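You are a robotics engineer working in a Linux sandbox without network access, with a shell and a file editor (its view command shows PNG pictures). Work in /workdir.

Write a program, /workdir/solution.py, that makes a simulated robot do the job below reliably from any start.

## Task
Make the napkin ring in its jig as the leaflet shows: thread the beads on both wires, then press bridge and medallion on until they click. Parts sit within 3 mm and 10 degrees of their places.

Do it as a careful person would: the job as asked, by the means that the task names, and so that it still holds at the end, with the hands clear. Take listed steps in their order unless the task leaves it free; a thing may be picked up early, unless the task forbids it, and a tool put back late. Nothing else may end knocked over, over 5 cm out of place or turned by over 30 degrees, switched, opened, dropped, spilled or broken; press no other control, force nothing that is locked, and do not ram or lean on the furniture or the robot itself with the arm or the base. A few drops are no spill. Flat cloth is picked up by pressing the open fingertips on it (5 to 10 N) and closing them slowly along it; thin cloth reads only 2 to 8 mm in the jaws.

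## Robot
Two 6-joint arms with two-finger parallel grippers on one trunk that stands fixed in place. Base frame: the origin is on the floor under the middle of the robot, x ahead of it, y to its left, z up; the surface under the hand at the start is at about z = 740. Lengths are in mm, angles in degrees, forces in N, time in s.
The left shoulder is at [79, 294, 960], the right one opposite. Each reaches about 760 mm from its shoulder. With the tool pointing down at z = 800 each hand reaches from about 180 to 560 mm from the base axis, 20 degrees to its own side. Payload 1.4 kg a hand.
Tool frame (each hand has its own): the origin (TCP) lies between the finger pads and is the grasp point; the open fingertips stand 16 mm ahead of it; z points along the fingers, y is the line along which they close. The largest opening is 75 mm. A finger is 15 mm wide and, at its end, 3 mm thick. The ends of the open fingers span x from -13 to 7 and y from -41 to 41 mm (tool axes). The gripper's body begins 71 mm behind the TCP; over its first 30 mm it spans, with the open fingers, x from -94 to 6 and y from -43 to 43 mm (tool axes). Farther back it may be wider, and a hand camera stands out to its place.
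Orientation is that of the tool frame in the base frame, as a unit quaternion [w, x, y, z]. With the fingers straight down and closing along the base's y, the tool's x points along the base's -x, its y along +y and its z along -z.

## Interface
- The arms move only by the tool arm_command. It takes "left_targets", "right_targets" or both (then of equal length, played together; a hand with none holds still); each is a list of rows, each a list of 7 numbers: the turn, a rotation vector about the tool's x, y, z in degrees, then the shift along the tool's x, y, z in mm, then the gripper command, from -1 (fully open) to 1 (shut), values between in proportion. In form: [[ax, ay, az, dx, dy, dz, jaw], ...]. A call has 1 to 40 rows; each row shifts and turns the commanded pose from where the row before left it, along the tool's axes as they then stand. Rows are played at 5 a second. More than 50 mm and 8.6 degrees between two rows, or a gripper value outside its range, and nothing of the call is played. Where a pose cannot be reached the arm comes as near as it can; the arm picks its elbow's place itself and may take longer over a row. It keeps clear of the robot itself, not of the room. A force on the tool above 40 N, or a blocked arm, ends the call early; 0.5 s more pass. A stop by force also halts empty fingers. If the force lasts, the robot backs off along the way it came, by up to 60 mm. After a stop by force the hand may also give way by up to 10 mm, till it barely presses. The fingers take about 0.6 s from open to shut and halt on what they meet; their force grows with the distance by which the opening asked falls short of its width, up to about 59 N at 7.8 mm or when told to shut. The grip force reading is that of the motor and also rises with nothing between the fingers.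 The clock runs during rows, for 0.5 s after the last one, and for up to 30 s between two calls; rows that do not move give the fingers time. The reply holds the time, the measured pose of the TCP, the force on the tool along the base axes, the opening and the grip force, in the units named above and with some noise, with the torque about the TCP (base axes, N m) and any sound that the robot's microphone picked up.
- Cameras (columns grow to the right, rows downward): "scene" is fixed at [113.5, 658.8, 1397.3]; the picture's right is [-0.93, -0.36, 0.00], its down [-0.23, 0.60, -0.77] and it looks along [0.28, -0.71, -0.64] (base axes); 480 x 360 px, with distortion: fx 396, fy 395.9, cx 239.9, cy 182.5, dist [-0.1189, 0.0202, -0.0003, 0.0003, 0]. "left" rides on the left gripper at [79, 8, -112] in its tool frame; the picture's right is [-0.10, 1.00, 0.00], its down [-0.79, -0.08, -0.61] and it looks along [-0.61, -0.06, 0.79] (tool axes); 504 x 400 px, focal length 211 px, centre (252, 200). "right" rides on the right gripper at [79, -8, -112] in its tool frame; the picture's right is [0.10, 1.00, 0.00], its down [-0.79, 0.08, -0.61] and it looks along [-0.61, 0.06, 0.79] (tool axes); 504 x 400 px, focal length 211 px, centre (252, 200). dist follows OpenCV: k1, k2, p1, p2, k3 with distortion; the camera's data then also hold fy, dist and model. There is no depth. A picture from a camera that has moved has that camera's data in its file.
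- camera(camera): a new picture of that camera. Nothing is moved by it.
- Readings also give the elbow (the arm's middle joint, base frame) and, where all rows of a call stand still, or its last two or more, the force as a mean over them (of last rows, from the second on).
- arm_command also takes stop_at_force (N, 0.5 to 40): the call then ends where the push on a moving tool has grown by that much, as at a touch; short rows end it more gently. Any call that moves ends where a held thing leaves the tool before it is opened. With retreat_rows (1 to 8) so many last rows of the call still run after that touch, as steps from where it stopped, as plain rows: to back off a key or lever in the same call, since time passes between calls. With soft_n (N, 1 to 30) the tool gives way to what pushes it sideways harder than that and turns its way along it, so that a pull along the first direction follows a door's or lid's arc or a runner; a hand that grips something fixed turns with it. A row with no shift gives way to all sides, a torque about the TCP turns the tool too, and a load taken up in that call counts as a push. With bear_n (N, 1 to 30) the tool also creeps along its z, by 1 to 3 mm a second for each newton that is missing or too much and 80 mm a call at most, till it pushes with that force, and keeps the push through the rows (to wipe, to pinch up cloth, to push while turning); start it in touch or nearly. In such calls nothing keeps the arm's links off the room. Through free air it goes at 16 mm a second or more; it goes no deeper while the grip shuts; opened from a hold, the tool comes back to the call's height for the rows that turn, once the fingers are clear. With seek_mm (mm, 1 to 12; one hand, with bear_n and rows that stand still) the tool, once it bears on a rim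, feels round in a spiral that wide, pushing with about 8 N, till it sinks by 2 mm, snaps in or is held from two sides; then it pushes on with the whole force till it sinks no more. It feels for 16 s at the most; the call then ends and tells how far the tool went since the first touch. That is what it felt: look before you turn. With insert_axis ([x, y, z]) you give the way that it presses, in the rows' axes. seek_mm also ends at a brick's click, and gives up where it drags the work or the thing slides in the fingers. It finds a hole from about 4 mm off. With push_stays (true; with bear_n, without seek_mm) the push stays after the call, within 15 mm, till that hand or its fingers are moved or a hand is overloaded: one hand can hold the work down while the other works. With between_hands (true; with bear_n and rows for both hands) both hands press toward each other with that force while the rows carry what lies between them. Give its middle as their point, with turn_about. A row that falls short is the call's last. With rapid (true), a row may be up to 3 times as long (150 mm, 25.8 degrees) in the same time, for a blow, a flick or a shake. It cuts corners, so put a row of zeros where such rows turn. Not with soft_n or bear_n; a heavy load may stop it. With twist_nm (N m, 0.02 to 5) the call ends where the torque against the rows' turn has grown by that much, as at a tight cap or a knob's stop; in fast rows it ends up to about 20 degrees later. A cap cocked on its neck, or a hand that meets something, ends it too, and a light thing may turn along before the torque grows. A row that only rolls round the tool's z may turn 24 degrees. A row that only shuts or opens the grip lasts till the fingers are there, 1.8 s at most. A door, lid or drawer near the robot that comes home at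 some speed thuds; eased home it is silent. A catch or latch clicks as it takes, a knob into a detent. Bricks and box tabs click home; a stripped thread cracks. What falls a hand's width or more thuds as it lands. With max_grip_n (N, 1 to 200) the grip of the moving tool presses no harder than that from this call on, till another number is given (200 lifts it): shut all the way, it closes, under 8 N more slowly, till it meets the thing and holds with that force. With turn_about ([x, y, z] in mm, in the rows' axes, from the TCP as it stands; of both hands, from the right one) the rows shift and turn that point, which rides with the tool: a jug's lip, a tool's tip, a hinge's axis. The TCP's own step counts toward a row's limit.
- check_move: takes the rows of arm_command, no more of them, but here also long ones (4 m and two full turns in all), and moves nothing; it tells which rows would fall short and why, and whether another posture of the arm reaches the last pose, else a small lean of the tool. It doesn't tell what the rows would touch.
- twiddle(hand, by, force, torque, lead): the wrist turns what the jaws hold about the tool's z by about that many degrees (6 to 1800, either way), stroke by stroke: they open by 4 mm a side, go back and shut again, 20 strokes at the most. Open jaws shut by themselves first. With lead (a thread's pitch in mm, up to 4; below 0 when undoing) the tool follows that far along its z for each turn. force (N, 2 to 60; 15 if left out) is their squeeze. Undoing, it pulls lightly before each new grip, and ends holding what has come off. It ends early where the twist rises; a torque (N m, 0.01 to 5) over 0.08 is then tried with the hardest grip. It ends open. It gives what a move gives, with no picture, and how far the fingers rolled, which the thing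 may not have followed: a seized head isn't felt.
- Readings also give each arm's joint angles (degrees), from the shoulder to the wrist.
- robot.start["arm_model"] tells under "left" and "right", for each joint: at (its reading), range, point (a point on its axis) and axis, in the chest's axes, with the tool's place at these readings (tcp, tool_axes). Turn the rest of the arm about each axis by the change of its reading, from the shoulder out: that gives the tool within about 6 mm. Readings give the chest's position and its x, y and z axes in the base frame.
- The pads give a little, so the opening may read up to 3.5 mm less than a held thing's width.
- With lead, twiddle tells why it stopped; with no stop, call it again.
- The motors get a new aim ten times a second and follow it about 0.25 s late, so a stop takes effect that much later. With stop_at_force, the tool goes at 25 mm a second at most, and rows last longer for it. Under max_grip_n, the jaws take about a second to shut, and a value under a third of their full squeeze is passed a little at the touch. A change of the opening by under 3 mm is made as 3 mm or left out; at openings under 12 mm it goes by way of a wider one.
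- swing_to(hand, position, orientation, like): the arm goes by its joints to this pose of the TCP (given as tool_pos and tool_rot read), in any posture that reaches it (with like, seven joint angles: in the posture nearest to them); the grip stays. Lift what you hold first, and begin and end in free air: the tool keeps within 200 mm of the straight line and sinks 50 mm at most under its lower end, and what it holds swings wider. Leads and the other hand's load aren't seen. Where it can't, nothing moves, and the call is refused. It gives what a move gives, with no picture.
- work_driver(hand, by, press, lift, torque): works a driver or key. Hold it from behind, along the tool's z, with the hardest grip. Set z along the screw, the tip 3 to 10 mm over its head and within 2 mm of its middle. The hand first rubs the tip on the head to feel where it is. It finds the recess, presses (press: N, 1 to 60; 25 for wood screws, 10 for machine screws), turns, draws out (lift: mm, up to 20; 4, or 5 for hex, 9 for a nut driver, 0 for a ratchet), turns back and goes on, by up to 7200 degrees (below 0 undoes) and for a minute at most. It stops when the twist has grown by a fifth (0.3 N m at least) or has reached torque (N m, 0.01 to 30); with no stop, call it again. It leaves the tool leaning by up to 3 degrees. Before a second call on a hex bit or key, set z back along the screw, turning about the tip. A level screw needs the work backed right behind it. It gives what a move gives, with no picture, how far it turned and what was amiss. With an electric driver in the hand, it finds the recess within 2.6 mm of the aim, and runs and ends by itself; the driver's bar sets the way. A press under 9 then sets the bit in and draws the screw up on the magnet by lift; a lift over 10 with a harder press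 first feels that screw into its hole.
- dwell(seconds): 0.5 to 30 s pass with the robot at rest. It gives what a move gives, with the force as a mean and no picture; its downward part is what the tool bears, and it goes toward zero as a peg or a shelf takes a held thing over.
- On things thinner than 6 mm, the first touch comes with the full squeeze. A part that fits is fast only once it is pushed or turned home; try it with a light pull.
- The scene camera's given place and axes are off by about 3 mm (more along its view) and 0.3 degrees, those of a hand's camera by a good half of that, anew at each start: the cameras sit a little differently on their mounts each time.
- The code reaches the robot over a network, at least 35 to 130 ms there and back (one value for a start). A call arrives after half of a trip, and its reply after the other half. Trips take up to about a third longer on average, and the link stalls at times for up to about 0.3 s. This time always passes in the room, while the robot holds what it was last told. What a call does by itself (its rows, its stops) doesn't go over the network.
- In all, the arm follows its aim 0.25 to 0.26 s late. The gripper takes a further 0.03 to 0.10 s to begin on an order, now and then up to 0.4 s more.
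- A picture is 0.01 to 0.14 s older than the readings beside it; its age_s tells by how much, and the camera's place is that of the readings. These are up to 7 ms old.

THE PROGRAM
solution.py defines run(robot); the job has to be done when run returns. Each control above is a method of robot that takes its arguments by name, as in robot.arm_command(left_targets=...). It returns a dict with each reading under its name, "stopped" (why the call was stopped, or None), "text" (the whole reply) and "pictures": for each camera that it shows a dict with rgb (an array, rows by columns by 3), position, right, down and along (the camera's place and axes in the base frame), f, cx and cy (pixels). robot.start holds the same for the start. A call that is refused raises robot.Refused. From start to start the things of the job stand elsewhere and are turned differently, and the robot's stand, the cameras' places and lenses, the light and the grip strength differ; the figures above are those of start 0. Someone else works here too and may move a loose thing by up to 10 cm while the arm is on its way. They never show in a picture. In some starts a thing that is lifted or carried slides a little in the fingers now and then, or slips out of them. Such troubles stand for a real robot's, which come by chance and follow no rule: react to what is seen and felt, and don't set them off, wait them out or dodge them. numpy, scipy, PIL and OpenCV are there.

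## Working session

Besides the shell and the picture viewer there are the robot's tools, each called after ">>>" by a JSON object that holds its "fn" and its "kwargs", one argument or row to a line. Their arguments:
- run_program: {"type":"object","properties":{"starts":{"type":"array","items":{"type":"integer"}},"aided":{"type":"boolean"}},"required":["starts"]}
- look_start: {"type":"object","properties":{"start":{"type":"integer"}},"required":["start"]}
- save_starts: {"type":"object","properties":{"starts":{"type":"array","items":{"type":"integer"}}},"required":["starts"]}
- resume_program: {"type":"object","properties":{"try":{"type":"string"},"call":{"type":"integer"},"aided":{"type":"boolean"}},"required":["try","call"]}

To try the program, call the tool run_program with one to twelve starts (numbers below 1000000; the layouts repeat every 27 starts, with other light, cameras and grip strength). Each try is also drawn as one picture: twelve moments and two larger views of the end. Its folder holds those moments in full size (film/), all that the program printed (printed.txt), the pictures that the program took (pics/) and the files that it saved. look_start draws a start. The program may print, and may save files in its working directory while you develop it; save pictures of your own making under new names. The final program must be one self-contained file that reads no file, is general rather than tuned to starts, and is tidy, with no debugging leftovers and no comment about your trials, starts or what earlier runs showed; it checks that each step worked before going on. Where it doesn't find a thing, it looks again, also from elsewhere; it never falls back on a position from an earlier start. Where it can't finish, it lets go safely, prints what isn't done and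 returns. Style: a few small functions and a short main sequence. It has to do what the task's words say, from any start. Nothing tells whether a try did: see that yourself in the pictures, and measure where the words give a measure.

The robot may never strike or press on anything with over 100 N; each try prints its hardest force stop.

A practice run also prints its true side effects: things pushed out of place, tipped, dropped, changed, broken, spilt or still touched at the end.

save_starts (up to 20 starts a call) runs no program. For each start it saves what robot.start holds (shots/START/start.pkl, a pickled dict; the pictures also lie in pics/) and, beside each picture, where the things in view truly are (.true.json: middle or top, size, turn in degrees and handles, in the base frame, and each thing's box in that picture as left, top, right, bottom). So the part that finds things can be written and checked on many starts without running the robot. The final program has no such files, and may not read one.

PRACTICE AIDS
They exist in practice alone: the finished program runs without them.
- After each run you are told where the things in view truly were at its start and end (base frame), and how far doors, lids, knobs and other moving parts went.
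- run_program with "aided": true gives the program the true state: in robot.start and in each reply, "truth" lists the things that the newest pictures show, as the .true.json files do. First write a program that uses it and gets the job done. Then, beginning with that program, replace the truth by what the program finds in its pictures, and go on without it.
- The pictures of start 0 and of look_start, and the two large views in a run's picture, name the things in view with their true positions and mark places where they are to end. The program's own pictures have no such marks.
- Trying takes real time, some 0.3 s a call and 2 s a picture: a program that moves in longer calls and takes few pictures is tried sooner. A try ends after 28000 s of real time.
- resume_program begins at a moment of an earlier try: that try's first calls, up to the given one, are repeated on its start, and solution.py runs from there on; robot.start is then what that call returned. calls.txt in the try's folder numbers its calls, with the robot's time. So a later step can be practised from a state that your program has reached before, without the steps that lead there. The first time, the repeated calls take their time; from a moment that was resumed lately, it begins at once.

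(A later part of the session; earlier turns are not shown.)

```bash
cd /workdir && cat src/60_plan.py src/70_bench.py
```

```text
# ---------------------------------------------------------------- planning

BACK_OFF = 20.0
GAPS = [(14, 0), (8, 0), (10, 2.5), (10, -2.5), (10, 4), (10, -4)]  # beyond the part's width; how far off the middle


class Ground:
    """A map of heights, grown by several margins, to keep the hand clear of things."""
    HALF = 400

    def __init__(self, pieces, leaflet):
        x, y, _ = grid(*[np.arange(-self.HALF, self.HALF + 1.0)] * 2).transpose(2, 0, 1)
        heights = np.maximum(2.1 * (x - np.polyval(leaflet, y) + 4), 0).astype(np.float32)
        for piece in [corners(*box[:4], 0, box[4]) for box in [JIG, *BOARDS, *STUDS]] + pieces:
            hull = cv2.convexHull(np.round(piece[:, 1::-1] + self.HALF).astype(np.int32))
            heights = np.maximum(heights, cv2.fillConvexPoly(np.zeros_like(heights), hull, piece[:, 2].max()))
        self.maps = {margin: cv2.dilate(heights, cv2.getStructuringElement(cv2.MORPH_ELLIPSE, (2 * margin + 1,) * 2))
                     for margin in (1, 4, 7, 14, 25)}

    def room(self, points, margin):
        """How high the lowest of the points stands over the ground."""
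        i, j = np.clip(np.round(points[..., :2]).astype(int) + self.HALF, 0, 2 * self.HALF).T
        return (points[..., 2] - self.maps[margin][i, j].T).min(-1)

    def cost(self, arm, tool, *openings):
        """Infinite where the hand would touch something, else the more the nearer it comes."""
        tips = apply(tool, np.concatenate([finger_points(opening, -12, 16, 2.5) for opening in openings]))
        rest = apply(tool, np.r_[finger_points(max(openings), -72, -12, 9), arm.body])
        if self.room(tips, 1) < 0.4 or self.room(rest, 7) < 4:
            return np.inf
        return 1.5 * (self.room(tips, 4) < 0.4) + 0.3 * (self.room(tips, 7) < 0.4) + 1.0 * (self.room(rest, 14) < 12)

    def best(self, arm, tools, costs, limit, *openings):
        """The least cost below the limit among the tool poses, nearness included, and its index."""
        best, chosen = (np.inf, 0), np.flatnonzero(costs < limit)
        tips = finger_points(max(openings), 16, 16, 20) @ tools[chosen, :3, :3].transpose(0, 2, 1)
        chosen = chosen[self.room(tips + tools[chosen, None, :3, 3], 1) > 0.4]
        for i in chosen[np.argsort(costs[chosen])]:
            if costs[i] >= best[0]:
                break
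            best = min(best, (costs[i] + self.cost(arm, tools[i], *openings), i))
        return best


def strain(arm, tools):
    """How awkward poses are for the arm, also above and behind them; infinite out of reach."""
    total = np.where(tools[..., 1, 3] * arm.sign + 300 - abs(arm.model.true_foot()[1, 3]) > -170, 0, np.inf)
    for nearby in (shift(z=50) @ tools, tools @ shift(z=-BACK_OFF), tools):
        joints = arm.model.joints(nearby)
        room = np.minimum(joints - JOINT_LOW, JOINT_HIGH - joints)
        total = total + np.where(room.min(-1) < 0, np.inf, 0.7 * np.exp(-room.clip(0) / 9).sum(-1))
    return total + (joints[..., 4] / 70) ** 2 + (joints[..., 5] / 150) ** 2 + (joints[..., 0] / 120) ** 2


def spins(axis, degrees):
    return np.array([turn(axis, each) for each in degrees])


def grips(part):
    """Ways to hold the part: the tool's axes and the pad's place in its frame, the width held, a cost."""
    if part.kind in BEADS:
        ways = [(np.eye(4), 2 * BEADS[part.kind][0], 0)]
    elif part.kind == "bridge":
        ways = [(turn("z", yaw), 9, 0) for yaw in (0, 180)]
        ways += [(shift(z=3.25) @ turn("x", roll), 15.5, 0) for roll in (90, -90)]
        ways += [(shift(x=x) @ turn("x", roll), 9, 2.5) for roll in (90, -90) for x in (-13, 13)]
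    else:
        ways = [(shift(z=-2.5) @ turn("z", yaw), 56, 0) for yaw in range(0, 360, 10)]
    rows = [(frame @ spin, width, cost) for frame, width, cost in ways for spin in spins("y", range(0, 360, 5))]
    return [np.array(column) for column in zip(*rows)]


def pads():
    """Places on the fingertips, each with a gap to leave before closing; the nearer the edge, the dearer."""
    for x, z, (gap, y) in itertools.product((-3.5, -1, 1, 2.5), (7, 9, 10.2, 11.2, 12, 12.7, 13.4), GAPS):
        margin = min(FINGER_FRONT - x, 16 - z, (15 * (x + 7) + 13 * (16 - z)) / 19.85)
        yield 8 * np.exp(-margin / 1.5) + 20 / (gap - 2 * abs(y) + 1) - 4 / 3, shift(-x, 0, -z), gap, shift(y=y)


PADS = list(pads())


def same_places(part):
    """Poses that the part may be taken to have, as it is round or lines up in the fingers, with costs."""
    if part.kind == "bridge":
        rolls = np.array([0, 8, -8, 16, -16, 24, -24])
        return part.pose @ spins("x", rolls), abs(rolls) / 12
    if part.kind == "medallion":
        return part.pose[None], np.zeros(1)
    if is_upright(part):
        return part.pose @ spins("z", range(0, 360, 10)), np.zeros(36)
    yaws = np.arange(-90, 90, 10)
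    places = pose(part.middle) @ spins("z", yaws) @ pose(rotation=part.pose[:3, :3])
    return np.r_[places, places @ turn("z", 180)], np.tile(np.minimum((yaws / 15) ** 2, 8), 2)


def is_upright(part):
    return part.pose[2, 2] > 0.95


Plan = collections.namedtuple("Plan", "cost arm grip pick place width opening release", defaults=[None] * 7)


def plan_move(bench, part, goals, goal_costs, release_gap):
    """The best arm, grip and goal to bring the part to one of the goals; the cost is infinite if there is none."""
    ground, (places, place_costs) = bench.ground(part), same_places(part)
    frames, widths, grip_costs = grips(part)
    downward = (places[:, 2, :3] @ frames[:, :3, 2].T).min(0) < -0.5
    options, tools = [], frames[downward, None] @ shift(z=-11)
    for arm in bench.arms:
        for k, picks, puts in zip(np.flatnonzero(downward), place_costs + strain(arm, places @ tools),
                                  goal_costs + strain(arm, goals @ tools)):
            base = grip_costs[k] + 0.3 * (arm is not bench.arm)
            if np.isfinite(picks.min() + puts.min()):
                options += [(base + cost, picks, puts, arm, frames[k] @ pad, widths[k], gap, aside)
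                            for cost, pad, gap, aside in PADS]
    best = Plan(np.inf)
    for cost, picks, puts, arm, grip, width, gap, aside in sorted(options, key=lambda o: o[0] + o[1].min() + o[2].min()):
        if cost + picks.min() + puts.min() >= best.cost:
            break
        pick_cost, pick = ground.best(arm, places @ grip @ aside, picks, best.cost - cost - puts.min(), width, width + gap)
        if pick_cost == np.inf:
            continue
        put_cost, put = ground.best(arm, goals @ grip, puts, best.cost - cost - pick_cost, width, width + release_gap)
        cost += pick_cost + put_cost
        if cost < best.cost:
            best = Plan(cost, arm, grip, inv(part.pose) @ places[pick] @ grip @ aside, goals[put], width, width + gap,
                        width + release_gap)
    return best
# ---------------------------------------------------------------- the bench

SURVEY = [((-130, 90, 160), -10, -5), ((-20, 30, 150), -75, 10), ((50, 110, 150), -10, 25)]  # for the left arm


class Bench:
    """Both arms, the loose parts as last seen and the ring as far as it is built."""

    def __init__(self, robot):
        latest = dict(robot.start)
        self.arms = [Arm(robot, side, latest) for side in ARM_FOOT]
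        self.parts, self.built = [], []
        self.held = self.taken_at = None
        self.leaflet = np.array([0.0, 170.0])

    def ring_pieces(self):
        wires = [lathe([(2, WIRE_FOOT), (2, WIRE_TOP)], 8) + (0, y, 0) for y in WIRE_Y]
        frame = corners(-4.5, 4.5, -37, 37, JIG[4], WIRE_FOOT)
        return wires + [frame] + [piece for part in self.built for piece in part.placed_pieces()]

    def ground(self, without=None, ring=True):
        loose = [piece for part in self.parts if part is not without for piece in part.placed_pieces()]
        return Ground(loose + (self.ring_pieces() if ring else []), self.leaflet)

    def look(self):
        picture = self.arm.look()
        for piece in self.ring_pieces():
            picture.hide(piece)
        return picture

    def use(self, arm):
        if arm is not self.arm:
            self.park()
            self.arm = arm

    def park(self):
        arm = self.arm
        reading = shift(240, 30 * arm.sign, -10) @ pointing(0, 0)
        self.travel(arm.model.tool(solve_joints(reading)))

    def travel(self, goal):
        """Go by the joints, lifted over whatever stands in the way, and straight down at the end."""
        arm, ground = self.arm, self.ground(self.held)
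        start, end = arm.joints, arm.model.joints(goal)
        count = max(int(abs(end - start).sum() / 14), len(straight(arm.tool, goal, 35, 7)))
        tools = np.array([arm.model.tool(joints) for joints in np.linspace(start, end, count + 1)])
        points = np.r_[finger_points(int(arm.asked_opening or self.arm.read('opening')), -72, 16, 9), arm.body]
        if self.held:
            points = np.r_[points, apply(self.held.pose, np.concatenate(self.held.pieces)[::3])]
        spots = points @ tools[:, :3, :3].transpose(0, 2, 1) + tools[:, None, :3, 3]
        lifts = np.maximum(np.maximum(18 - ground.room(spots, 25), 50 - spots[..., 2].min(1)), 0)
        steps = np.arange(count + 1)
        lifts = (lifts - 12 * np.maximum(abs(steps - steps[:, None]) - 1, 0)).max(1)
        tools[:, 2, 3] += lifts
        path = straight(arm.tool, tools[0], 25) + [tools[0]] * int(lifts[0] > 15) + list(tools[1:])
        path += [tools[-1]] * int(lifts[-1] > 15) + straight(tools[-1], goal, 20)
        if not arm.follow(arm.model.joints(np.array(path))):
            raise Trouble(f"the {arm.side} arm was stopped on its way")
        if norm(arm.tool[:3, 3] - goal[:3, 3]) > 4:
            arm.line(goal, stop_at_force=15)
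        if norm(arm.tool[:3, 3] - goal[:3, 3]) > 12:
            raise Trouble(f"the {arm.side} arm did not get to its place")

    def survey(self):
        """Look at the bench with both hands and list the loose parts."""
        pictures = []
        for arm in sorted(self.arms, key=lambda arm: arm is not self.arm):
            self.use(arm)
            arm.grip(FULL_OPENING)
            pictures.append(self.find_jig())
            for (x, y, z), yaw, pitch in SURVEY:
                tools = np.array([shift(x, y * arm.sign, z) @ pointing(yaw * arm.sign, more) for more in range(pitch, 55, 5)])
                for tool in tools[strain(arm, tools) < 3][:1]:
                    self.travel(tool)
                    pictures.append(self.look())
        self.leaflet = find_leaflet(pictures)
        self.parts = find_parts(pictures, self.leaflet)
        note('parts', [(p.kind, p.middle.round()) for p in self.parts], self.leaflet)

    def find_jig(self):
        arm = self.arm
        for x, y, yaw, pitch in [(370, 240, 20, 15), (330, 180, 0, 10), (400, 330, 35, 20)]:
            reading = shift(x, -y * arm.sign, -20) @ pointing(-yaw * arm.sign, pitch)
            self.travel(arm.model.tool(solve_joints(reading)))
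            picture = self.look()
            if picture.placed:
                return picture
        raise Trouble("the jig was not found")

    def view(self, target, yaws):
        """Pictures of a place from about those directions, counted from the arm's own."""
        arm, ground, pictures = self.arm, self.ground(), []
        ahead = heading(target - arm.model.true_foot()[:3, 3])
        for wish in yaws:
            ways = list(itertools.product((55, 75, 95, 115), range(-100, 101, 10), range(-10, 50, 5)))
            tools = np.array([shift(*target) @ shift(z=z) @ pointing(ahead + yaw, pitch) for z, yaw, pitch in ways])
            wishes = [z / 60 + abs(yaw - wish) / 15 + abs(pitch - 10) / 25 for z, yaw, pitch in ways]
            cost, best = ground.best(arm, shift(z=-15) @ tools, strain(arm, tools) + wishes, np.inf, FULL_OPENING)
            if np.isfinite(cost):
                self.travel(tools[best])
                pictures.append(self.look())
        return pictures

    def inspect(self, kind):
        """The nearest-to-hand part of that kind, fitted to close views."""
        for _ in range(3):
            for part in [part for part in self.parts if part.kind == kind][:1]:
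                self.use(min(self.arms, key=lambda arm: norm(arm.model.true_foot()[:2, 3] - part.middle[:2])
                             - 40 * (arm is self.arm)))
                self.arm.grip(FULL_OPENING)
                views = self.view(part.middle, (-50, 50))
                if views and confirm(part, views):
                    if kind in BEADS and not is_upright(part):
                        views += self.view(part.middle, (100, 0, -100))
                        fit_any(part, views)
                    return part
            self.survey()
        raise Trouble(f"no {kind} was found")
```

```bash
cd /workdir && cat src/80_job.py; cat dev/tail_log.py; cat dev/x3.py; cat dev/mk.sh; cat /tmp/n.sh
```

```text
# ---------------------------------------------------------------- taking and putting down

def pick(bench, part, plan):
    """Take the part; afterwards bench.held is the part with its pose in the tool's frame."""
    arm = plan.arm
    bench.use(arm)
    arm.grip(plan.opening)
    bench.travel(shift(z=32) @ part.pose @ plan.pick)
    doubt = [3, 3, 0.1, 0.01, 0.01, 3 if part.kind == "bridge" else 0.01]
    before = part.middle.copy()
    share = fit_part(part, [bench.look()], doubt)[0]
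    note('pregrasp', round(share, 2), part.middle - before, err(part))
    if share < 0.3:
        raise Trouble(f"the {part.kind} is no longer where it was")
    tool = part.pose @ plan.pick
    arm.line(shift(z=14) @ tool)
    arm.settle((0, 0, 0), tool[:3, 3] + 14 * UP, 1.0)
    if not lower(arm, (0, 0, 0), tool[:3, 3], 5):
        raise Trouble(f"the fingers met something at the {part.kind}")
    miss = arm.settle((0, 0, 0), tool[:3, 3], 1.3, 0.7)
    bench.look()
    arm.grip(0)
    note('grasp', miss, arm.read('opening'), arm.read('ft_force'))
    bench.parts.remove(part)
    bench.held, bench.taken_at, planned = part, arm.tool, inv(plan.grip)
    part.pose = pose(apply(inv(arm.tool), part.middle) * (1, 0, 1) + planned[:3, 3] * (0, 1, 0), planned[:3, :3])
    check_hold(bench, plan)
    arm.nudge(UP * 20)
    check_hold(bench, plan)


def lower(arm, point, target, stride):
    """Lower that point of the tool to the target, keeping it over it; False if it stays behind."""
    lag = 0.0
    while lag < 6:
        miss = target - apply(arm.tool, point)
        if miss[2] > -0.8:
            return True
        drop = min(stride, -miss[2] + 0.5)
        if not arm.nudge(miss * (0.6, 0.6, 0) - drop * UP, stop_at_force=14):
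            return False
        lag = max(lag + drop - ((target - apply(arm.tool, point))[2] - miss[2]), 0)
    return False


def check_hold(bench, plan):
    if not -4.5 < bench.arm.read("opening") - plan.width < 1.5:
        raise Trouble(f"the {bench.held.kind} is not in the fingers as it should be")


def hold_at(bench, goal):
    """The tool's pose that puts the held part there."""
    return goal @ inv(bench.held.pose)


def let_go(bench, opening):
    """Open, and draw the fingers straight back till they are clear of the part."""
    part, arm, start = bench.held, bench.arm, bench.arm.tool
    part.pose, bench.held = start @ part.pose, None
    arm.grip(opening)
    note('opened', apply(inv(start), arm.tool[:3, 3]))
    arm.settle((0, 0, 0), start[:3, 3], 3, 3)
    for tilt in (0, 0, 4, 8, 12):
        sideways = unit(np.cross(UP, start[:3, 2]))
        arm.line(motion(np.r_[0, 0, 0, tilt * sideways], start[:3, 3]) @ start @ shift(z=-BACK_OFF), 7)
        if apply(inv(start), arm.tool[:3, 3])[2] < 4 - BACK_OFF:
            break
    note('backed', apply(inv(start), arm.tool[:3, 3]))
    return part


def put_down(bench, tool, opening):
    bench.travel(shift(z=15) @ tool)
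    bench.look()
    lower(bench.arm, (0, 0, 0), tool[:3, 3], 5)
    bench.parts.insert(0, let_go(bench, opening))


def free_spots(bench, part):
    """A few places on the bare table in front of the jig with the most room round them."""
    spots = grid(np.arange(-170, -60, 10), np.arange(-150, 151, 10)).reshape(-1, 3)
    ground = bench.ground(part)
    room = cv2.distanceTransform((ground.maps[1] == 0).astype(np.uint8), cv2.DIST_L2, 5)
    room = np.minimum(room[tuple((spots[:, :2] + ground.HALF).astype(int).T)], 60.0)
    chosen = []
    while len(chosen) < 4 and room.max() > (20 if part.kind in BEADS else 40):
        chosen.append(spots[room.argmax()])
        room[norm(spots - chosen[-1], axis=1) < 60] = 0
    return chosen


def resting_goals(bench, part):
    """Where to put the part down for a better grip, and what each pose leaves to be done."""
    if part.kind in BEADS:
        turns = [(turn("z", yaw) @ turn("y", tilt + flip), abs(tilt) / 8 + 3 * (abs(tilt) > 22))
                 for yaw in range(0, 360, 15) for tilt in range(-90, 90, 10) for flip in (0, 180)]
    elif part.kind == "bridge":
        turns = [(turn("z", yaw) @ turn("x", roll), 0) for yaw in range(0, 360, 15) for roll in (90, -90, 0)]
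    else:
        turns = [(turn("z", yaw), abs(yaw) / 30) for yaw in range(-180, 180, 10)]
    points = np.concatenate(part.pieces)
    spots, goals = free_spots(bench, part), []
    for turned, cost in turns:
        height = 1 - apply(turned, points)[:, 2].min()
        goals += [(shift(x, y, height) @ turned, cost) for x, y, _ in spots]
    if not goals:
        raise Trouble("there is no room on the table")
    return [np.array(column) for column in zip(*goals)]


def choose_plan(bench, part, goals, costs, patience):
    """The plan for the part, and whether it leads to a goal rather than to a place for a new grip."""
    direct = Plan(np.inf)
    if part.kind not in BEADS or is_upright(part):
        direct = plan_move(bench, part, goals, costs, 26 if part.kind == "bridge" else 14)
    if direct.cost > patience:
        detour = plan_move(bench, part, *resting_goals(bench, part), 12)
        if detour.cost + patience < direct.cost:
            return detour, False
    if direct.cost == np.inf:
        raise Trouble(f"the {part.kind} cannot be reached")
    return direct, True


def fetch(bench, kind, goals, costs):
    """Take a part of that kind so that it can be brought to one of the goals; regrip it where needed."""
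    for patience in (4.5, 6, 9, 12, 20):
        part = bench.inspect(kind)
        note('inspected', kind, part.middle, part.pose[:3, 2], err(part))
        plan, direct = choose_plan(bench, part, goals, costs, patience)
        note('plan' if direct else 'REGRIP', round(plan.cost, 1), show(part, plan))
        pick(bench, part, plan)
        if direct:
            return plan
        put_down(bench, hold_at(bench, plan.place), plan.release)
    raise Trouble(f"no fitting grip on the {kind} was found")


# ---------------------------------------------------------------- the steps

TRIES_ROUND = np.r_[[(0, 0, 0)], lathe([(1.8, 0)], 6), apply(turn("z", 20), lathe([(3.5, 0)], 9))]


def bring_over(bench, plan, height):
    """Carry the held part to that height over its goal."""
    arm, goal = bench.arm, shift(z=height) @ plan.place
    bench.travel(shift(z=6) @ hold_at(bench, goal))
    check_hold(bench, plan)
    bench.look()
    note('over', round(arm.model.share, 2), err(bench.held, arm.tool))
    arm.line(hold_at(bench, goal))


def slip_on(bench, plan, touch, depth):
    """Lower the held part past the height where a miss would stop it; after a miss try beside."""
    arm, middle = bench.arm, bench.held.middle
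    for count, offset in enumerate(TRIES_ROUND):
        aim = plan.place[:3, 3] * (1, 1, 0) + offset + touch * UP
        arm.settle(middle, aim + 3 * UP)
        inside = lower(arm, middle, aim - depth * UP, 3)
        note('slip', inside, offset, apply(arm.tool, middle), arm.read('ft_force'))
        check_hold(bench, plan)
        if not inside:
            arm.model.doubt_more()
            bench.look()
            note('  look', round(arm.model.share, 2), apply(arm.tool, middle), err(bench.held, arm.tool))
        if inside or apply(arm.tool, middle)[2] < touch - max(2.8 - 0.2 * count, 1.8):
            return
        arm.nudge(12 * UP)
        arm.model.doubt_more()
        bench.look()
    raise Trouble(f"the {bench.held.kind} did not go on")


def thread_bead(bench, colour, y):
    half = BEADS[colour][1]
    seat = WIRE_FOOT + half + sum(2 * BEADS[bead.kind][1] for bead in bench.built if bead.middle[1] == y)
    goals = shift(0, y, WIRE_TOP + half) @ spins("z", range(0, 360, 10))
    plan = fetch(bench, colour, goals, np.zeros(len(goals)))
    bring_over(bench, plan, 3)
    slip_on(bench, plan, WIRE_TOP + half, half + 3)
    lower(bench.arm, bench.held.middle, np.array([0, y, seat + 8]), 25)
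    bead = let_go(bench, plan.release)
    bead.pose = shift(0, y, seat)
    picture = bench.arm.look()
    note('seat', fit_part(Part(colour, shift(0, y, seat)), [picture], [1, 1, 1, .01, .01, .01], (3, 2)), err(bead))
    bench.built.append(bead)


def press(bench, plan, force):
    """Press the held part down with that force, undoing what the arm gives way sideways and in its wrist."""
    arm, middle = bench.arm, bench.held.middle
    tool, goal = arm.tool, hold_at(bench, plan.place)
    goal[2, 3] += apply(tool, middle)[2] - plan.place[2, 3]
    step = step_of(inv(tool) @ goal)
    if norm(apply(tool, middle)[:2] - plan.place[:2, 3]) > 9 and force > 5:
        raise Trouble("the ring leans")
    arm.play([step / 10] * 10, bear_n=force, insert_axis=[float(v) for v in -UP @ tool[:3, :3]])
    note('press', force, apply(arm.tool, middle), step_of(goal @ inv(arm.tool))[3:], arm.read('ft_force'), arm.read('opening'), arm.joints[3].round())


def press_on(bench, kind, goals, costs, rise):
    """Put the part on, from that much over its seat, and press harder and harder till it clicks."""
    plan = fetch(bench, kind, goals, costs)
    arm, clicks = bench.arm, bench.arm.clicks
    bring_over(bench, plan, rise + 3)
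    save_state(bench, kind + '_over')
    slip_on(bench, plan, plan.place[2, 3] + rise, rise)
    force = 2
    while arm.clicks == clicks and force < 24:
        force += 3
        press(bench, plan, force)
    for less in (force / 2, 1, 1):
        press(bench, plan, max(less, 1))
    if arm.clicks == clicks:
        raise Trouble(f"the {kind} did not click")
    arm.model.doubt_more()
    bench.look()
    note('home', apply(arm.tool, bench.held.middle), err(bench.held, arm.tool), truth('frame'))
    part = let_go(bench, plan.release)
    part.pose = pose(plan.place[:3, 3]) @ turn("z", heading(plan.place[:, 0]))
    bench.built.append(part)
    bench.look()
    note('after', err(part), truth('frame'))


def fit_bridge_on(bench):
    rolls = np.array([0, 4, -4, 8, -8])
    goals = np.concatenate([shift(z=BRIDGE_SEAT) @ turn("z", yaw) @ spins("x", rolls) for yaw in (90, -90)])
    press_on(bench, "bridge", goals, np.tile((rolls / 6) ** 2, 2), 7.0)


def fit_medallion_on(bench):
    press_on(bench, "medallion", shift(z=MEDALLION_SEAT)[None], np.zeros(1), 5.5)


# ================= dev only
import pickle, traceback, builtins, time as _time
np.set_printoptions(precision=2, suppress=True, linewidth=220)
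_LOG = []
_TXT = []
def note(*a):
    _TXT.append('[%d/%d] ' % (_N[0], _N[1]) + ' '.join(str(x) for x in a))
_N = [0, 0]
class Proxy:
    def __init__(s, robot):
        s._r = robot; s.start = robot.start; s.Refused = robot.Refused; s.truth = robot.start.get('truth')
        _LOG.append(('start', {}, {k: v for k, v in robot.start.items()}))
    def __getattr__(s, name):
        f = getattr(s._r, name)
        def call(**k):
            r = f(**k); d = {a: b for a, b in r.items() if a != 'pictures'}
            _N[1] += 1
            if name == 'camera':
                d['pictures'] = {c: {a: b for a, b in p.items() if a != 'rgb'} for c, p in r['pictures'].items()}; s.truth = r.get('truth')
            else:
                _N[0] += 1
                if r.get('stopped') or 'heard' in r['text']: note(name, 'STOP', r.get('stopped'), [l for l in r['text'].split('\n') if 'heard' in l])
            _LOG.append((name, k, d)); return r
        return call
def run(robot):
    try: main(Proxy(robot))
    except Exception: note(traceback.format_exc()); print(traceback.format_exc()[-600:])
    pickle.dump(_LOG, open('log.pkl', 'wb')); open('notes.txt', 'w').write('\n'.join(_TXT) + '\n')
_KIND={'white bead':'white','blue bead':'blue','gold bead':'gold','green bead':'green','brass bridge':'bridge','jar medallion':'medallion'}
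_FR=[]
def err(part, frame=np.eye(4)):
    """estimate minus truth (aided runs)"""
    T=[d['truth'] for n,k,d in _LOG if d.get('truth') and n in('camera','start')]
    if not T: return ''
    if not _FR: _FR.extend([t['centre'] for L in T for t in L if 'frame' in t['name']][:1])
    c=apply(frame@part.pose,{'bridge':(0,0,3),'medallion':(0,0,-6)}.get(part.kind,(0,0,0)))
    L=[(c-(np.array(t['centre'])-[_FR[0][0],_FR[0][1],740]),t['tilt'],t['yaw']) for t in T[-1] if _KIND.get(t['name'])==part.kind]
    if not L: return 'ERR none'
    e,tl,yw=min(L,key=lambda l:norm(l[0]));return 'ERR %s tilt %d yaw %d'%(e.round(1),tl,yw)
def show(part,plan):
    def d(T):
        q=plan.arm.model.joints(T);return 'z%s y%s q%s'%(T[:3,2].round(2),T[:3,1].round(2),q.round().astype(int))
    return '%s w%.1f pad%s pick %s | put %s %s'%(plan.arm.side,plan.width,inv(plan.grip)[:3,3].round(1),d(part.pose@plan.pick),plan.place[:3,3].round(),d(plan.place@plan.grip))

def save_state(bench,name):
    f=lambda L:[(p.kind,p.pose) for p in L]
    pickle.dump(dict(models={a.side:dict(a.model.__dict__) for a in bench.arms},arms={a.side:(a.asked_opening,a.clicks) for a in bench.arms},arm=bench.arm.side,parts=f(bench.parts),built=f(bench.built),held=f([bench.held] if bench.held else []),leaflet=bench.leaflet),open(name+'.state','wb'))
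    note('STATE',name)
def load_state(robot,path):
    D=pickle.load(open('/workdir/runs/'+path+'.state','rb'));now=robot.start
    robot.start=dict(now,pictures=pickle.load(open('/workdir/shots/1/start.pkl','rb'))['pictures']);robot.start.update({k:v for k,v in pickle.load(open('/workdir/shots/1/start.pkl','rb')).items() if 'tool' in k})
    bench=Bench(robot);robot.start=now;bench.arms[0].latest.update(now)
    for a in bench.arms:
        a.model.__dict__.update(D['models'][a.side]);a.asked_opening,a.clicks=D['arms'][a.side]
        if a.side==D['arm']: bench.arm=a
    f=lambda L:[Part(k,p) for k,p in L]
    bench.parts,bench.built,bench.leaflet=f(D['parts']),f(D['built']),D['leaflet'];bench.held=(f(D['held'])+[None])[0]
    return bench
def truth(name):
    T=[d['truth'] for n,k,d in _LOG if d.get('truth') and n in('camera','start')]
    return [(t['centre'],t['yaw'],t['tilt']) for t in (T[-1] if T else []) if name in t['name']]
def main(robot):
    bench=load_state(robot,'012_start1/beads')
    fit_bridge_on(bench)
    save_state(bench,'bridge')
    fit_medallion_on(bench)
    bench.park()
#!/bin/bash
# usage: dev/mk.sh [dev main file]   (no argument: final program; "log": final main with logging)
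cd /workdir
python - "$@" <<'P'
import sys,glob
t='\n\n'.join(open(f).read().strip('\n')+'\n' for f in sorted(glob.glob('src/*.py')))
open('dev/lib.py','w').write(t)
if len(sys.argv)>1:
    t+=open('dev/tail_log.py').read()
    for f in sys.argv[1:]:
        if f!='log': t+='\n'+open(f).read()
open('solution.py','w').write(t)
P
#!/bin/bash
# show notes of the newest run(s)
d=$(ls -d /workdir/runs/* | tail -1); cut -c1-${2:-300} $d/notes.txt | tail -${1:-40}; echo $d; tail -1 $d/calls.txt
```

```bash
cd /workdir; cat runs/017_start1/notes.txt | cut -c1-220 | tail -50; ls runs/017_start1/pics | tail -12; cat dev/off.py; cat dev/view.py
```

```text
[4/6] inspected bridge [-100.24   82.82    6.35] [-0.08  1.    0.01] ERR [-0.5 -0.2  0.4] tilt 90 yaw -176
[4/6] REGRIP 3.5 left w9.0 pad[-16.3   0.   14.3] pick z[ 0.16  0.02 -0.99] y[-0.08  1.    0.01] q[-27  39 104  26  -8 -29] | put [-110.   40.    7.] z[ 0.15 -0.09 -0.98] y[0.5  0.87 0.  ] q[-32  40 102  25  -3  -1]
[6/9] pregrasp 0.61 [ 0.14 -0.32 -0.  ] ERR [-0.3 -0.5  0.4] tilt 90 yaw -176
[14/18] grasp [-0.27  0.12  0.52] 9.2 [0.4, -0.3, 1.1]
[21/26] opened [-0.3  -0.93  0.15]
[22/27] backed [  0.41  -0.22 -18.72]
[25/32] inspected bridge [-109.17   40.27    6.4 ] [ 0.51  0.86 -0.01] ERR [ 0.4 -0.2  0.4] tilt 90 yaw 150
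[25/32] plan 4.4 right w15.5 pad[-3.5  3.2 12. ] pick z[ 0.05  0.12 -0.99] y[-0.51 -0.85 -0.13] q[ 51  62  61  49  -4 -98] | put [ 0.  0. 77.] z[1. 0. 0.] y[ 0.  0. -1.] q[ 54  74  87 -71  53 -89]
[28/36] pregrasp 0.81 [ 0.29 -0.38 -0.01] ERR [ 0.6 -0.5  0.4] tilt 90 yaw 150
[34/43] grasp [0.12 0.11 0.26] 15.0 [-0.4, 0.4, 2.8]
[36/46] over 0.58 ERR [-1.5 -0.5 -0.8] tilt 5 yaw 89
[37/47] STATE bridge_over
[43/53] slip True [0. 0. 0.] [ 0.3   0.51 77.52] [-0.1, -1.8, 3.3]
[44/54] press 5 [ 0.78  1.19 75.47] [-1.71  1.86  0.  ] [0.5, 0.1, 4.6] 15.0 -74.0
[45/55] press 8 [ 0.11  0.86 73.69] [-1.48  2.08 -0.  ] [-0.8, -2.7, 10.0] 15.0 -75.0
[46/56] arm_command STOP None ['heard: snap']
[46/56] press 11 [ 0.45  0.78 71.46] [-1.13  1.3   0.01] [0.4, 0.0, 11.0] 15.0 -73.0
[47/57] press 5.5 [ 1.3   0.62 72.27] [-0.43 -0.39 -0.09] [0.6, -0.7, 8.9] 15.0 -70.0
[48/58] press 1 [ 0.4   0.16 73.61] [ 0.15 -1.18 -0.54] [2.4, 1.4, 6.2] 15.0 -69.0
[49/59] press 1 [-0.52  0.2  73.97] [ 0.55 -0.56 -0.26] [-0.4, -1.7, 7.4] 15.0 -70.0
[49/60] home [-0.74  0.4  73.99] ERR [-2.7  0.4 -3. ] tilt 2 yaw 90 [([526.0, 50.0, 785.0], -90.0, 2)]
[50/61] opened [ 1.72 10.8  -1.51]
[54/65] backed [ -0.9   -2.22 -19.54]
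[54/66] after ERR [0. 0. 0.] tilt 0 yaw 90 [([525.0, 50.0, 785.0], -90.0, 0)]
[54/66] STATE bridge
[57/71] inspected medallion [-174.27  -84.96   12.04] [-0. -0.  1.] ERR [-0.3  0.   0. ] tilt 0 yaw -167
[57/71] plan 0.9 left w56.0 pad[-2.3  0.   8. ] pick z[ 0.03 -0.5  -0.87] y[1.   0.06 0.  ] q[-47  38 108   6  17  37] | put [ 0.  0. 94.] z[ 0.49 -0.09 -0.87] y[0.17 0.98 0.  ] q[-32  42  80  26 -13 -18]
[60/75] pregrasp 0.68 [ 0.11 -0.21 -0.01] ERR [-0.2 -0.2  0. ] tilt 0 yaw -167
[65/81] grasp [-0.39  0.99  0.5 ] 54.4 [-0.1, 1.1, 1.3]
[67/84] over 0.89 ERR [-1.3  0.  -0.3] tilt 1 yaw -92
[68/85] STATE medallion_over
[73/90] slip False [0. 0. 0.] [ 6.13 -2.19 99.15] [-1.2, 1.8, 6.5]
[73/91]   look 0.87 [  7.66  -0.65 100.32] ERR [-1.   0.3 -0.7] tilt 4 yaw -90
[83/102] slip True [1.8 0.  0. ] [ 2.29 -0.02 94.24] [-0.2, -0.3, 2.8]
[84/103] press 5 [ 5.48  0.04 93.16] [-0.27  1.07 -0.26] [-2.9, 1.3, 5.9] 54.1 25.0
[85/104] press 8 [ 4.86 -1.26 92.32] [0.28 1.38 0.  ] [-0.4, -0.2, 9.9] 54.1 24.0
[86/105] press 11 [ 4.63 -1.48 91.43] [0.36 1.26 0.14] [0.1, 0.3, 11.9] 54.1 24.0
[87/106] press 14 [ 4.77 -1.17 90.82] [ 0.42  1.37 -0.08] [1.3, 1.2, 15.0] 54.4 24.0
[88/107] press 17 [ 4.06 -1.32 89.68] [ 0.24  0.87 -0.03] [-1.6, 1.9, 16.7] 54.4 24.0
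[89/108] press 20 [ 3.54 -0.91 89.04] [ 0.2   1.13 -0.26] [-2.1, 2.7, 19.5] 54.4 24.0
[90/109] press 23 [ 3.65 -0.47 87.23] [-0.02  1.15 -0.32] [-1.4, 2.7, 22.2] 54.4 24.0
[91/110] press 26 [ 3.68  0.26 84.41] [ 0.22  1.24 -0.26] [-0.8, 2.6, 25.2] 54.4 23.0
[92/111] arm_command STOP None ['heard: snap']
[92/111] press 13.0 [-2.19 -1.04 89.19] [ 0.01 -1.28  0.12] [1.4, 1.1, 13.5] 54.4 27.0
[93/112] press 1 [-1.91 -0.87 91.61] [ 0.15 -1.29  0.03] [4.0, 0.6, 2.0] 54.4 28.0
[94/113] press 1 [-3.24 -0.38 92.  ] [ 0.11 -0.55 -0.08] [4.8, -1.8, 3.9] 54.4 26.0
[94/114] home [ 0.41  0.13 94.04] ERR [-0.6  0.1  0. ] tilt 1 yaw -91 [([525.0, 50.0, 785.0], -90.0, 1)]
[95/115] opened [ 9.53  1.76 -3.84]
[99/119] backed [ 10.98   0.25 -16.76]
[99/120] after ERR [0.  0.  0.5] tilt 0 yaw -91 [([525.0, 50.0, 785.0], -90.0, 0)]
364_left.json
364_left.png
368_left.json
368_left.png
376_left.json
376_left.png
378_left.json
378_left.png
400_left.json
400_left.png
406_left.json
406_left.png
import sys,pickle,glob; sys.path.insert(0,'/workdir/dev')
from lib import *
from PIL import Image
np.set_printoptions(precision=2,suppress=True,linewidth=200)
def load(run):
    """list of (side, shot, last reply, truth) and start"""
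    L=pickle.load(open(run+'/log.pkl','rb'));out=[]
    if isinstance(L[0],dict):
        s=int(run.split('start')[1]);S=pickle.load(open(f'/workdir/shots/{s}/start.pkl','rb'))
        return [(e['hand'],e['pic'],e['r'],e['truth']) for e in L],S
    files=iter(f for f in sorted(glob.glob(run+'/pics/*.png'),key=lambda f:int(f.split('/')[-1].split('_')[0])) if '/000_' not in f);last=L[0][2]
    for name,k,d in L[1:]:
        if name=='camera':
            p=dict(d['pictures'][k['camera']]);p['file']=next(files);p['rgb']=np.array(Image.open(p['file']).convert('RGB'));out.append((k['camera'],p,last,d.get('truth')))
        elif 'left_tool_pos' in d: last=d
    return out,L[0][2]
def rd(r,h):
    q=r[h+'_tool_rot'];return pose(r[h+'_tool_pos'],Rotation.from_quat([*q[1:],q[0]]).as_matrix())
def cam(p): return pose(p['position'],Rotation.from_matrix(np.column_stack([p[k] for k in('right','down','along')])).as_matrix())
def replay(run,verbose=False):
    P,S=load(run);M={h:ArmModel(S,h) for h in ARM_FOOT};out=[]
    for h,p,r,t in P:
        m=M[h];pic=Picture(p);op=r[h+'_opening'];q=solve_joints(inv(ARM_FOOT[h])@rd(r,h))
        if op>70: m.learn_mount(pic,op)
        pic.pose=m.mount
        for hull in hand_hulls(op): pic.hide(hull)
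        before=m.tool(q);ok=m.learn(pic,q);pic.hide(corners(-5,5,-38,38,16,79),1);pic.sort_colours();pic.side=h;pic.truth=t;pic.tool=m.tool(q);pic.file=p.get('file');pic.reply=r;pic.raw=p['rgb'];pic.ok=ok;pic.share=m.share;pic.step=step_of(m.tool(q)@inv(before),before[:3,3])
        if verbose: print(h,ok,'%.2f'%m.share,pic.step)
        out.append(pic)
    return out,M,S

KIND={'white bead':'white','blue bead':'blue','gold bead':'gold','green bead':'green','brass bridge':'bridge','jar medallion':'medallion'}
def truths(P,S):
    allT=list(S.get('truth') or [])+[t for p in P for t in (p.truth or [])];fr=[t for t in allT if 'frame' in t['name']][0]['centre'];D={}
    for t in allT:
        if t['name'] in KIND: D[tuple(t['centre'])]=dict(t,kind=KIND[t['name']],p=np.array(t['centre'])-[fr[0],fr[1],740])
    return list(D.values())
def overlay(p,parts=(),z=2,jig=True):
    im=cv2.resize(p.raw,None,fx=z,fy=z,interpolation=cv2.INTER_CUBIC)
    def dot(u,c):
        for a in u: cv2.circle(im,tuple(np.round(((a+.5)*z-.5)*8).astype(int)),6,c,-1,cv2.LINE_AA,3)
    if jig:
        E=jig_edges(p.eye)[:,:3];dot(p.project(E[p.shows(E)]),(0,255,255))
    for f in parts:
        if p.depth(f.middle)>30:
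            pts=outline(p,f.placed_pieces())[0];dot(p.project(pts[::2]),(255,0,255));dot(p.project(apply(f.pose,[(0,0,7.)])),(0,255,0))
    return im[::-1,::-1]
def tparts(T):
    return [Part(t['kind'],pose(t['p'])) for t in T if t['kind'] in BEADS]
import sys
from PIL import Image, ImageDraw
# usage: view.py out scale cols [crop x0,y0,x1,y1 (after rotation) or -] files...
out,scale,cols,crop=sys.argv[1],float(sys.argv[2]),int(sys.argv[3]),sys.argv[4]
ims=[]
for f in sys.argv[5:]:
    im=Image.open(f).convert('RGB')
    if 'scene' not in f and 'film' not in f: im=im.rotate(180)
    if crop!='-': im=im.crop([int(v) for v in crop.split(',')])
    im=im.resize((int(im.width*scale),int(im.height*scale)),Image.BICUBIC)
    ImageDraw.Draw(im).text((3,3),f.split('/')[-1],fill=(255,255,0))
    ims.append(im)
w=max(i.width for i in ims);h=max(i.height for i in ims)
W=Image.new('RGB',(w*min(cols,len(ims)),h*((len(ims)+cols-1)//cols)))
for k,i in enumerate(ims): W.paste(i,(w*(k%cols),h*(k//cols)))
W.save(out)
```

View /workdir/start0/pics/000_scene.png

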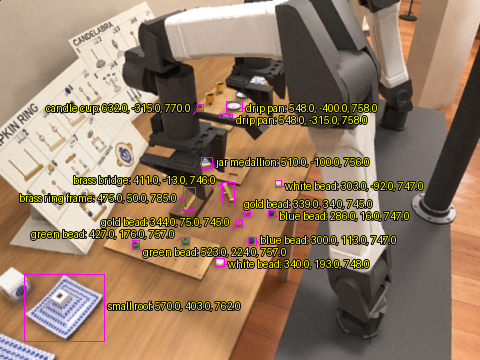

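```bash
cd /workdir && ls runs/017_start1/pics | grep png | tr '\n' ' '; python dev/view.py v/a.png 2.5 2 100,60,400,330 runs/017_start1/pics/364_left.png runs/017_start1/pics/368_left.png runs/017_start1/pics/376_left.png runs/017_start1/pics/400_left.png
```

```text
283_left.png 285_left.png 289_left.png 297_left.png 301_left.png 311_left.png 313_left.png 317_right.png 324_right.png 328_right.png 343_right.png 349_right.png 352_right.png 355_right.png 359_left.png 364_left.png 368_left.png 376_left.png 378_left.png 400_left.png 406_left.png 
```

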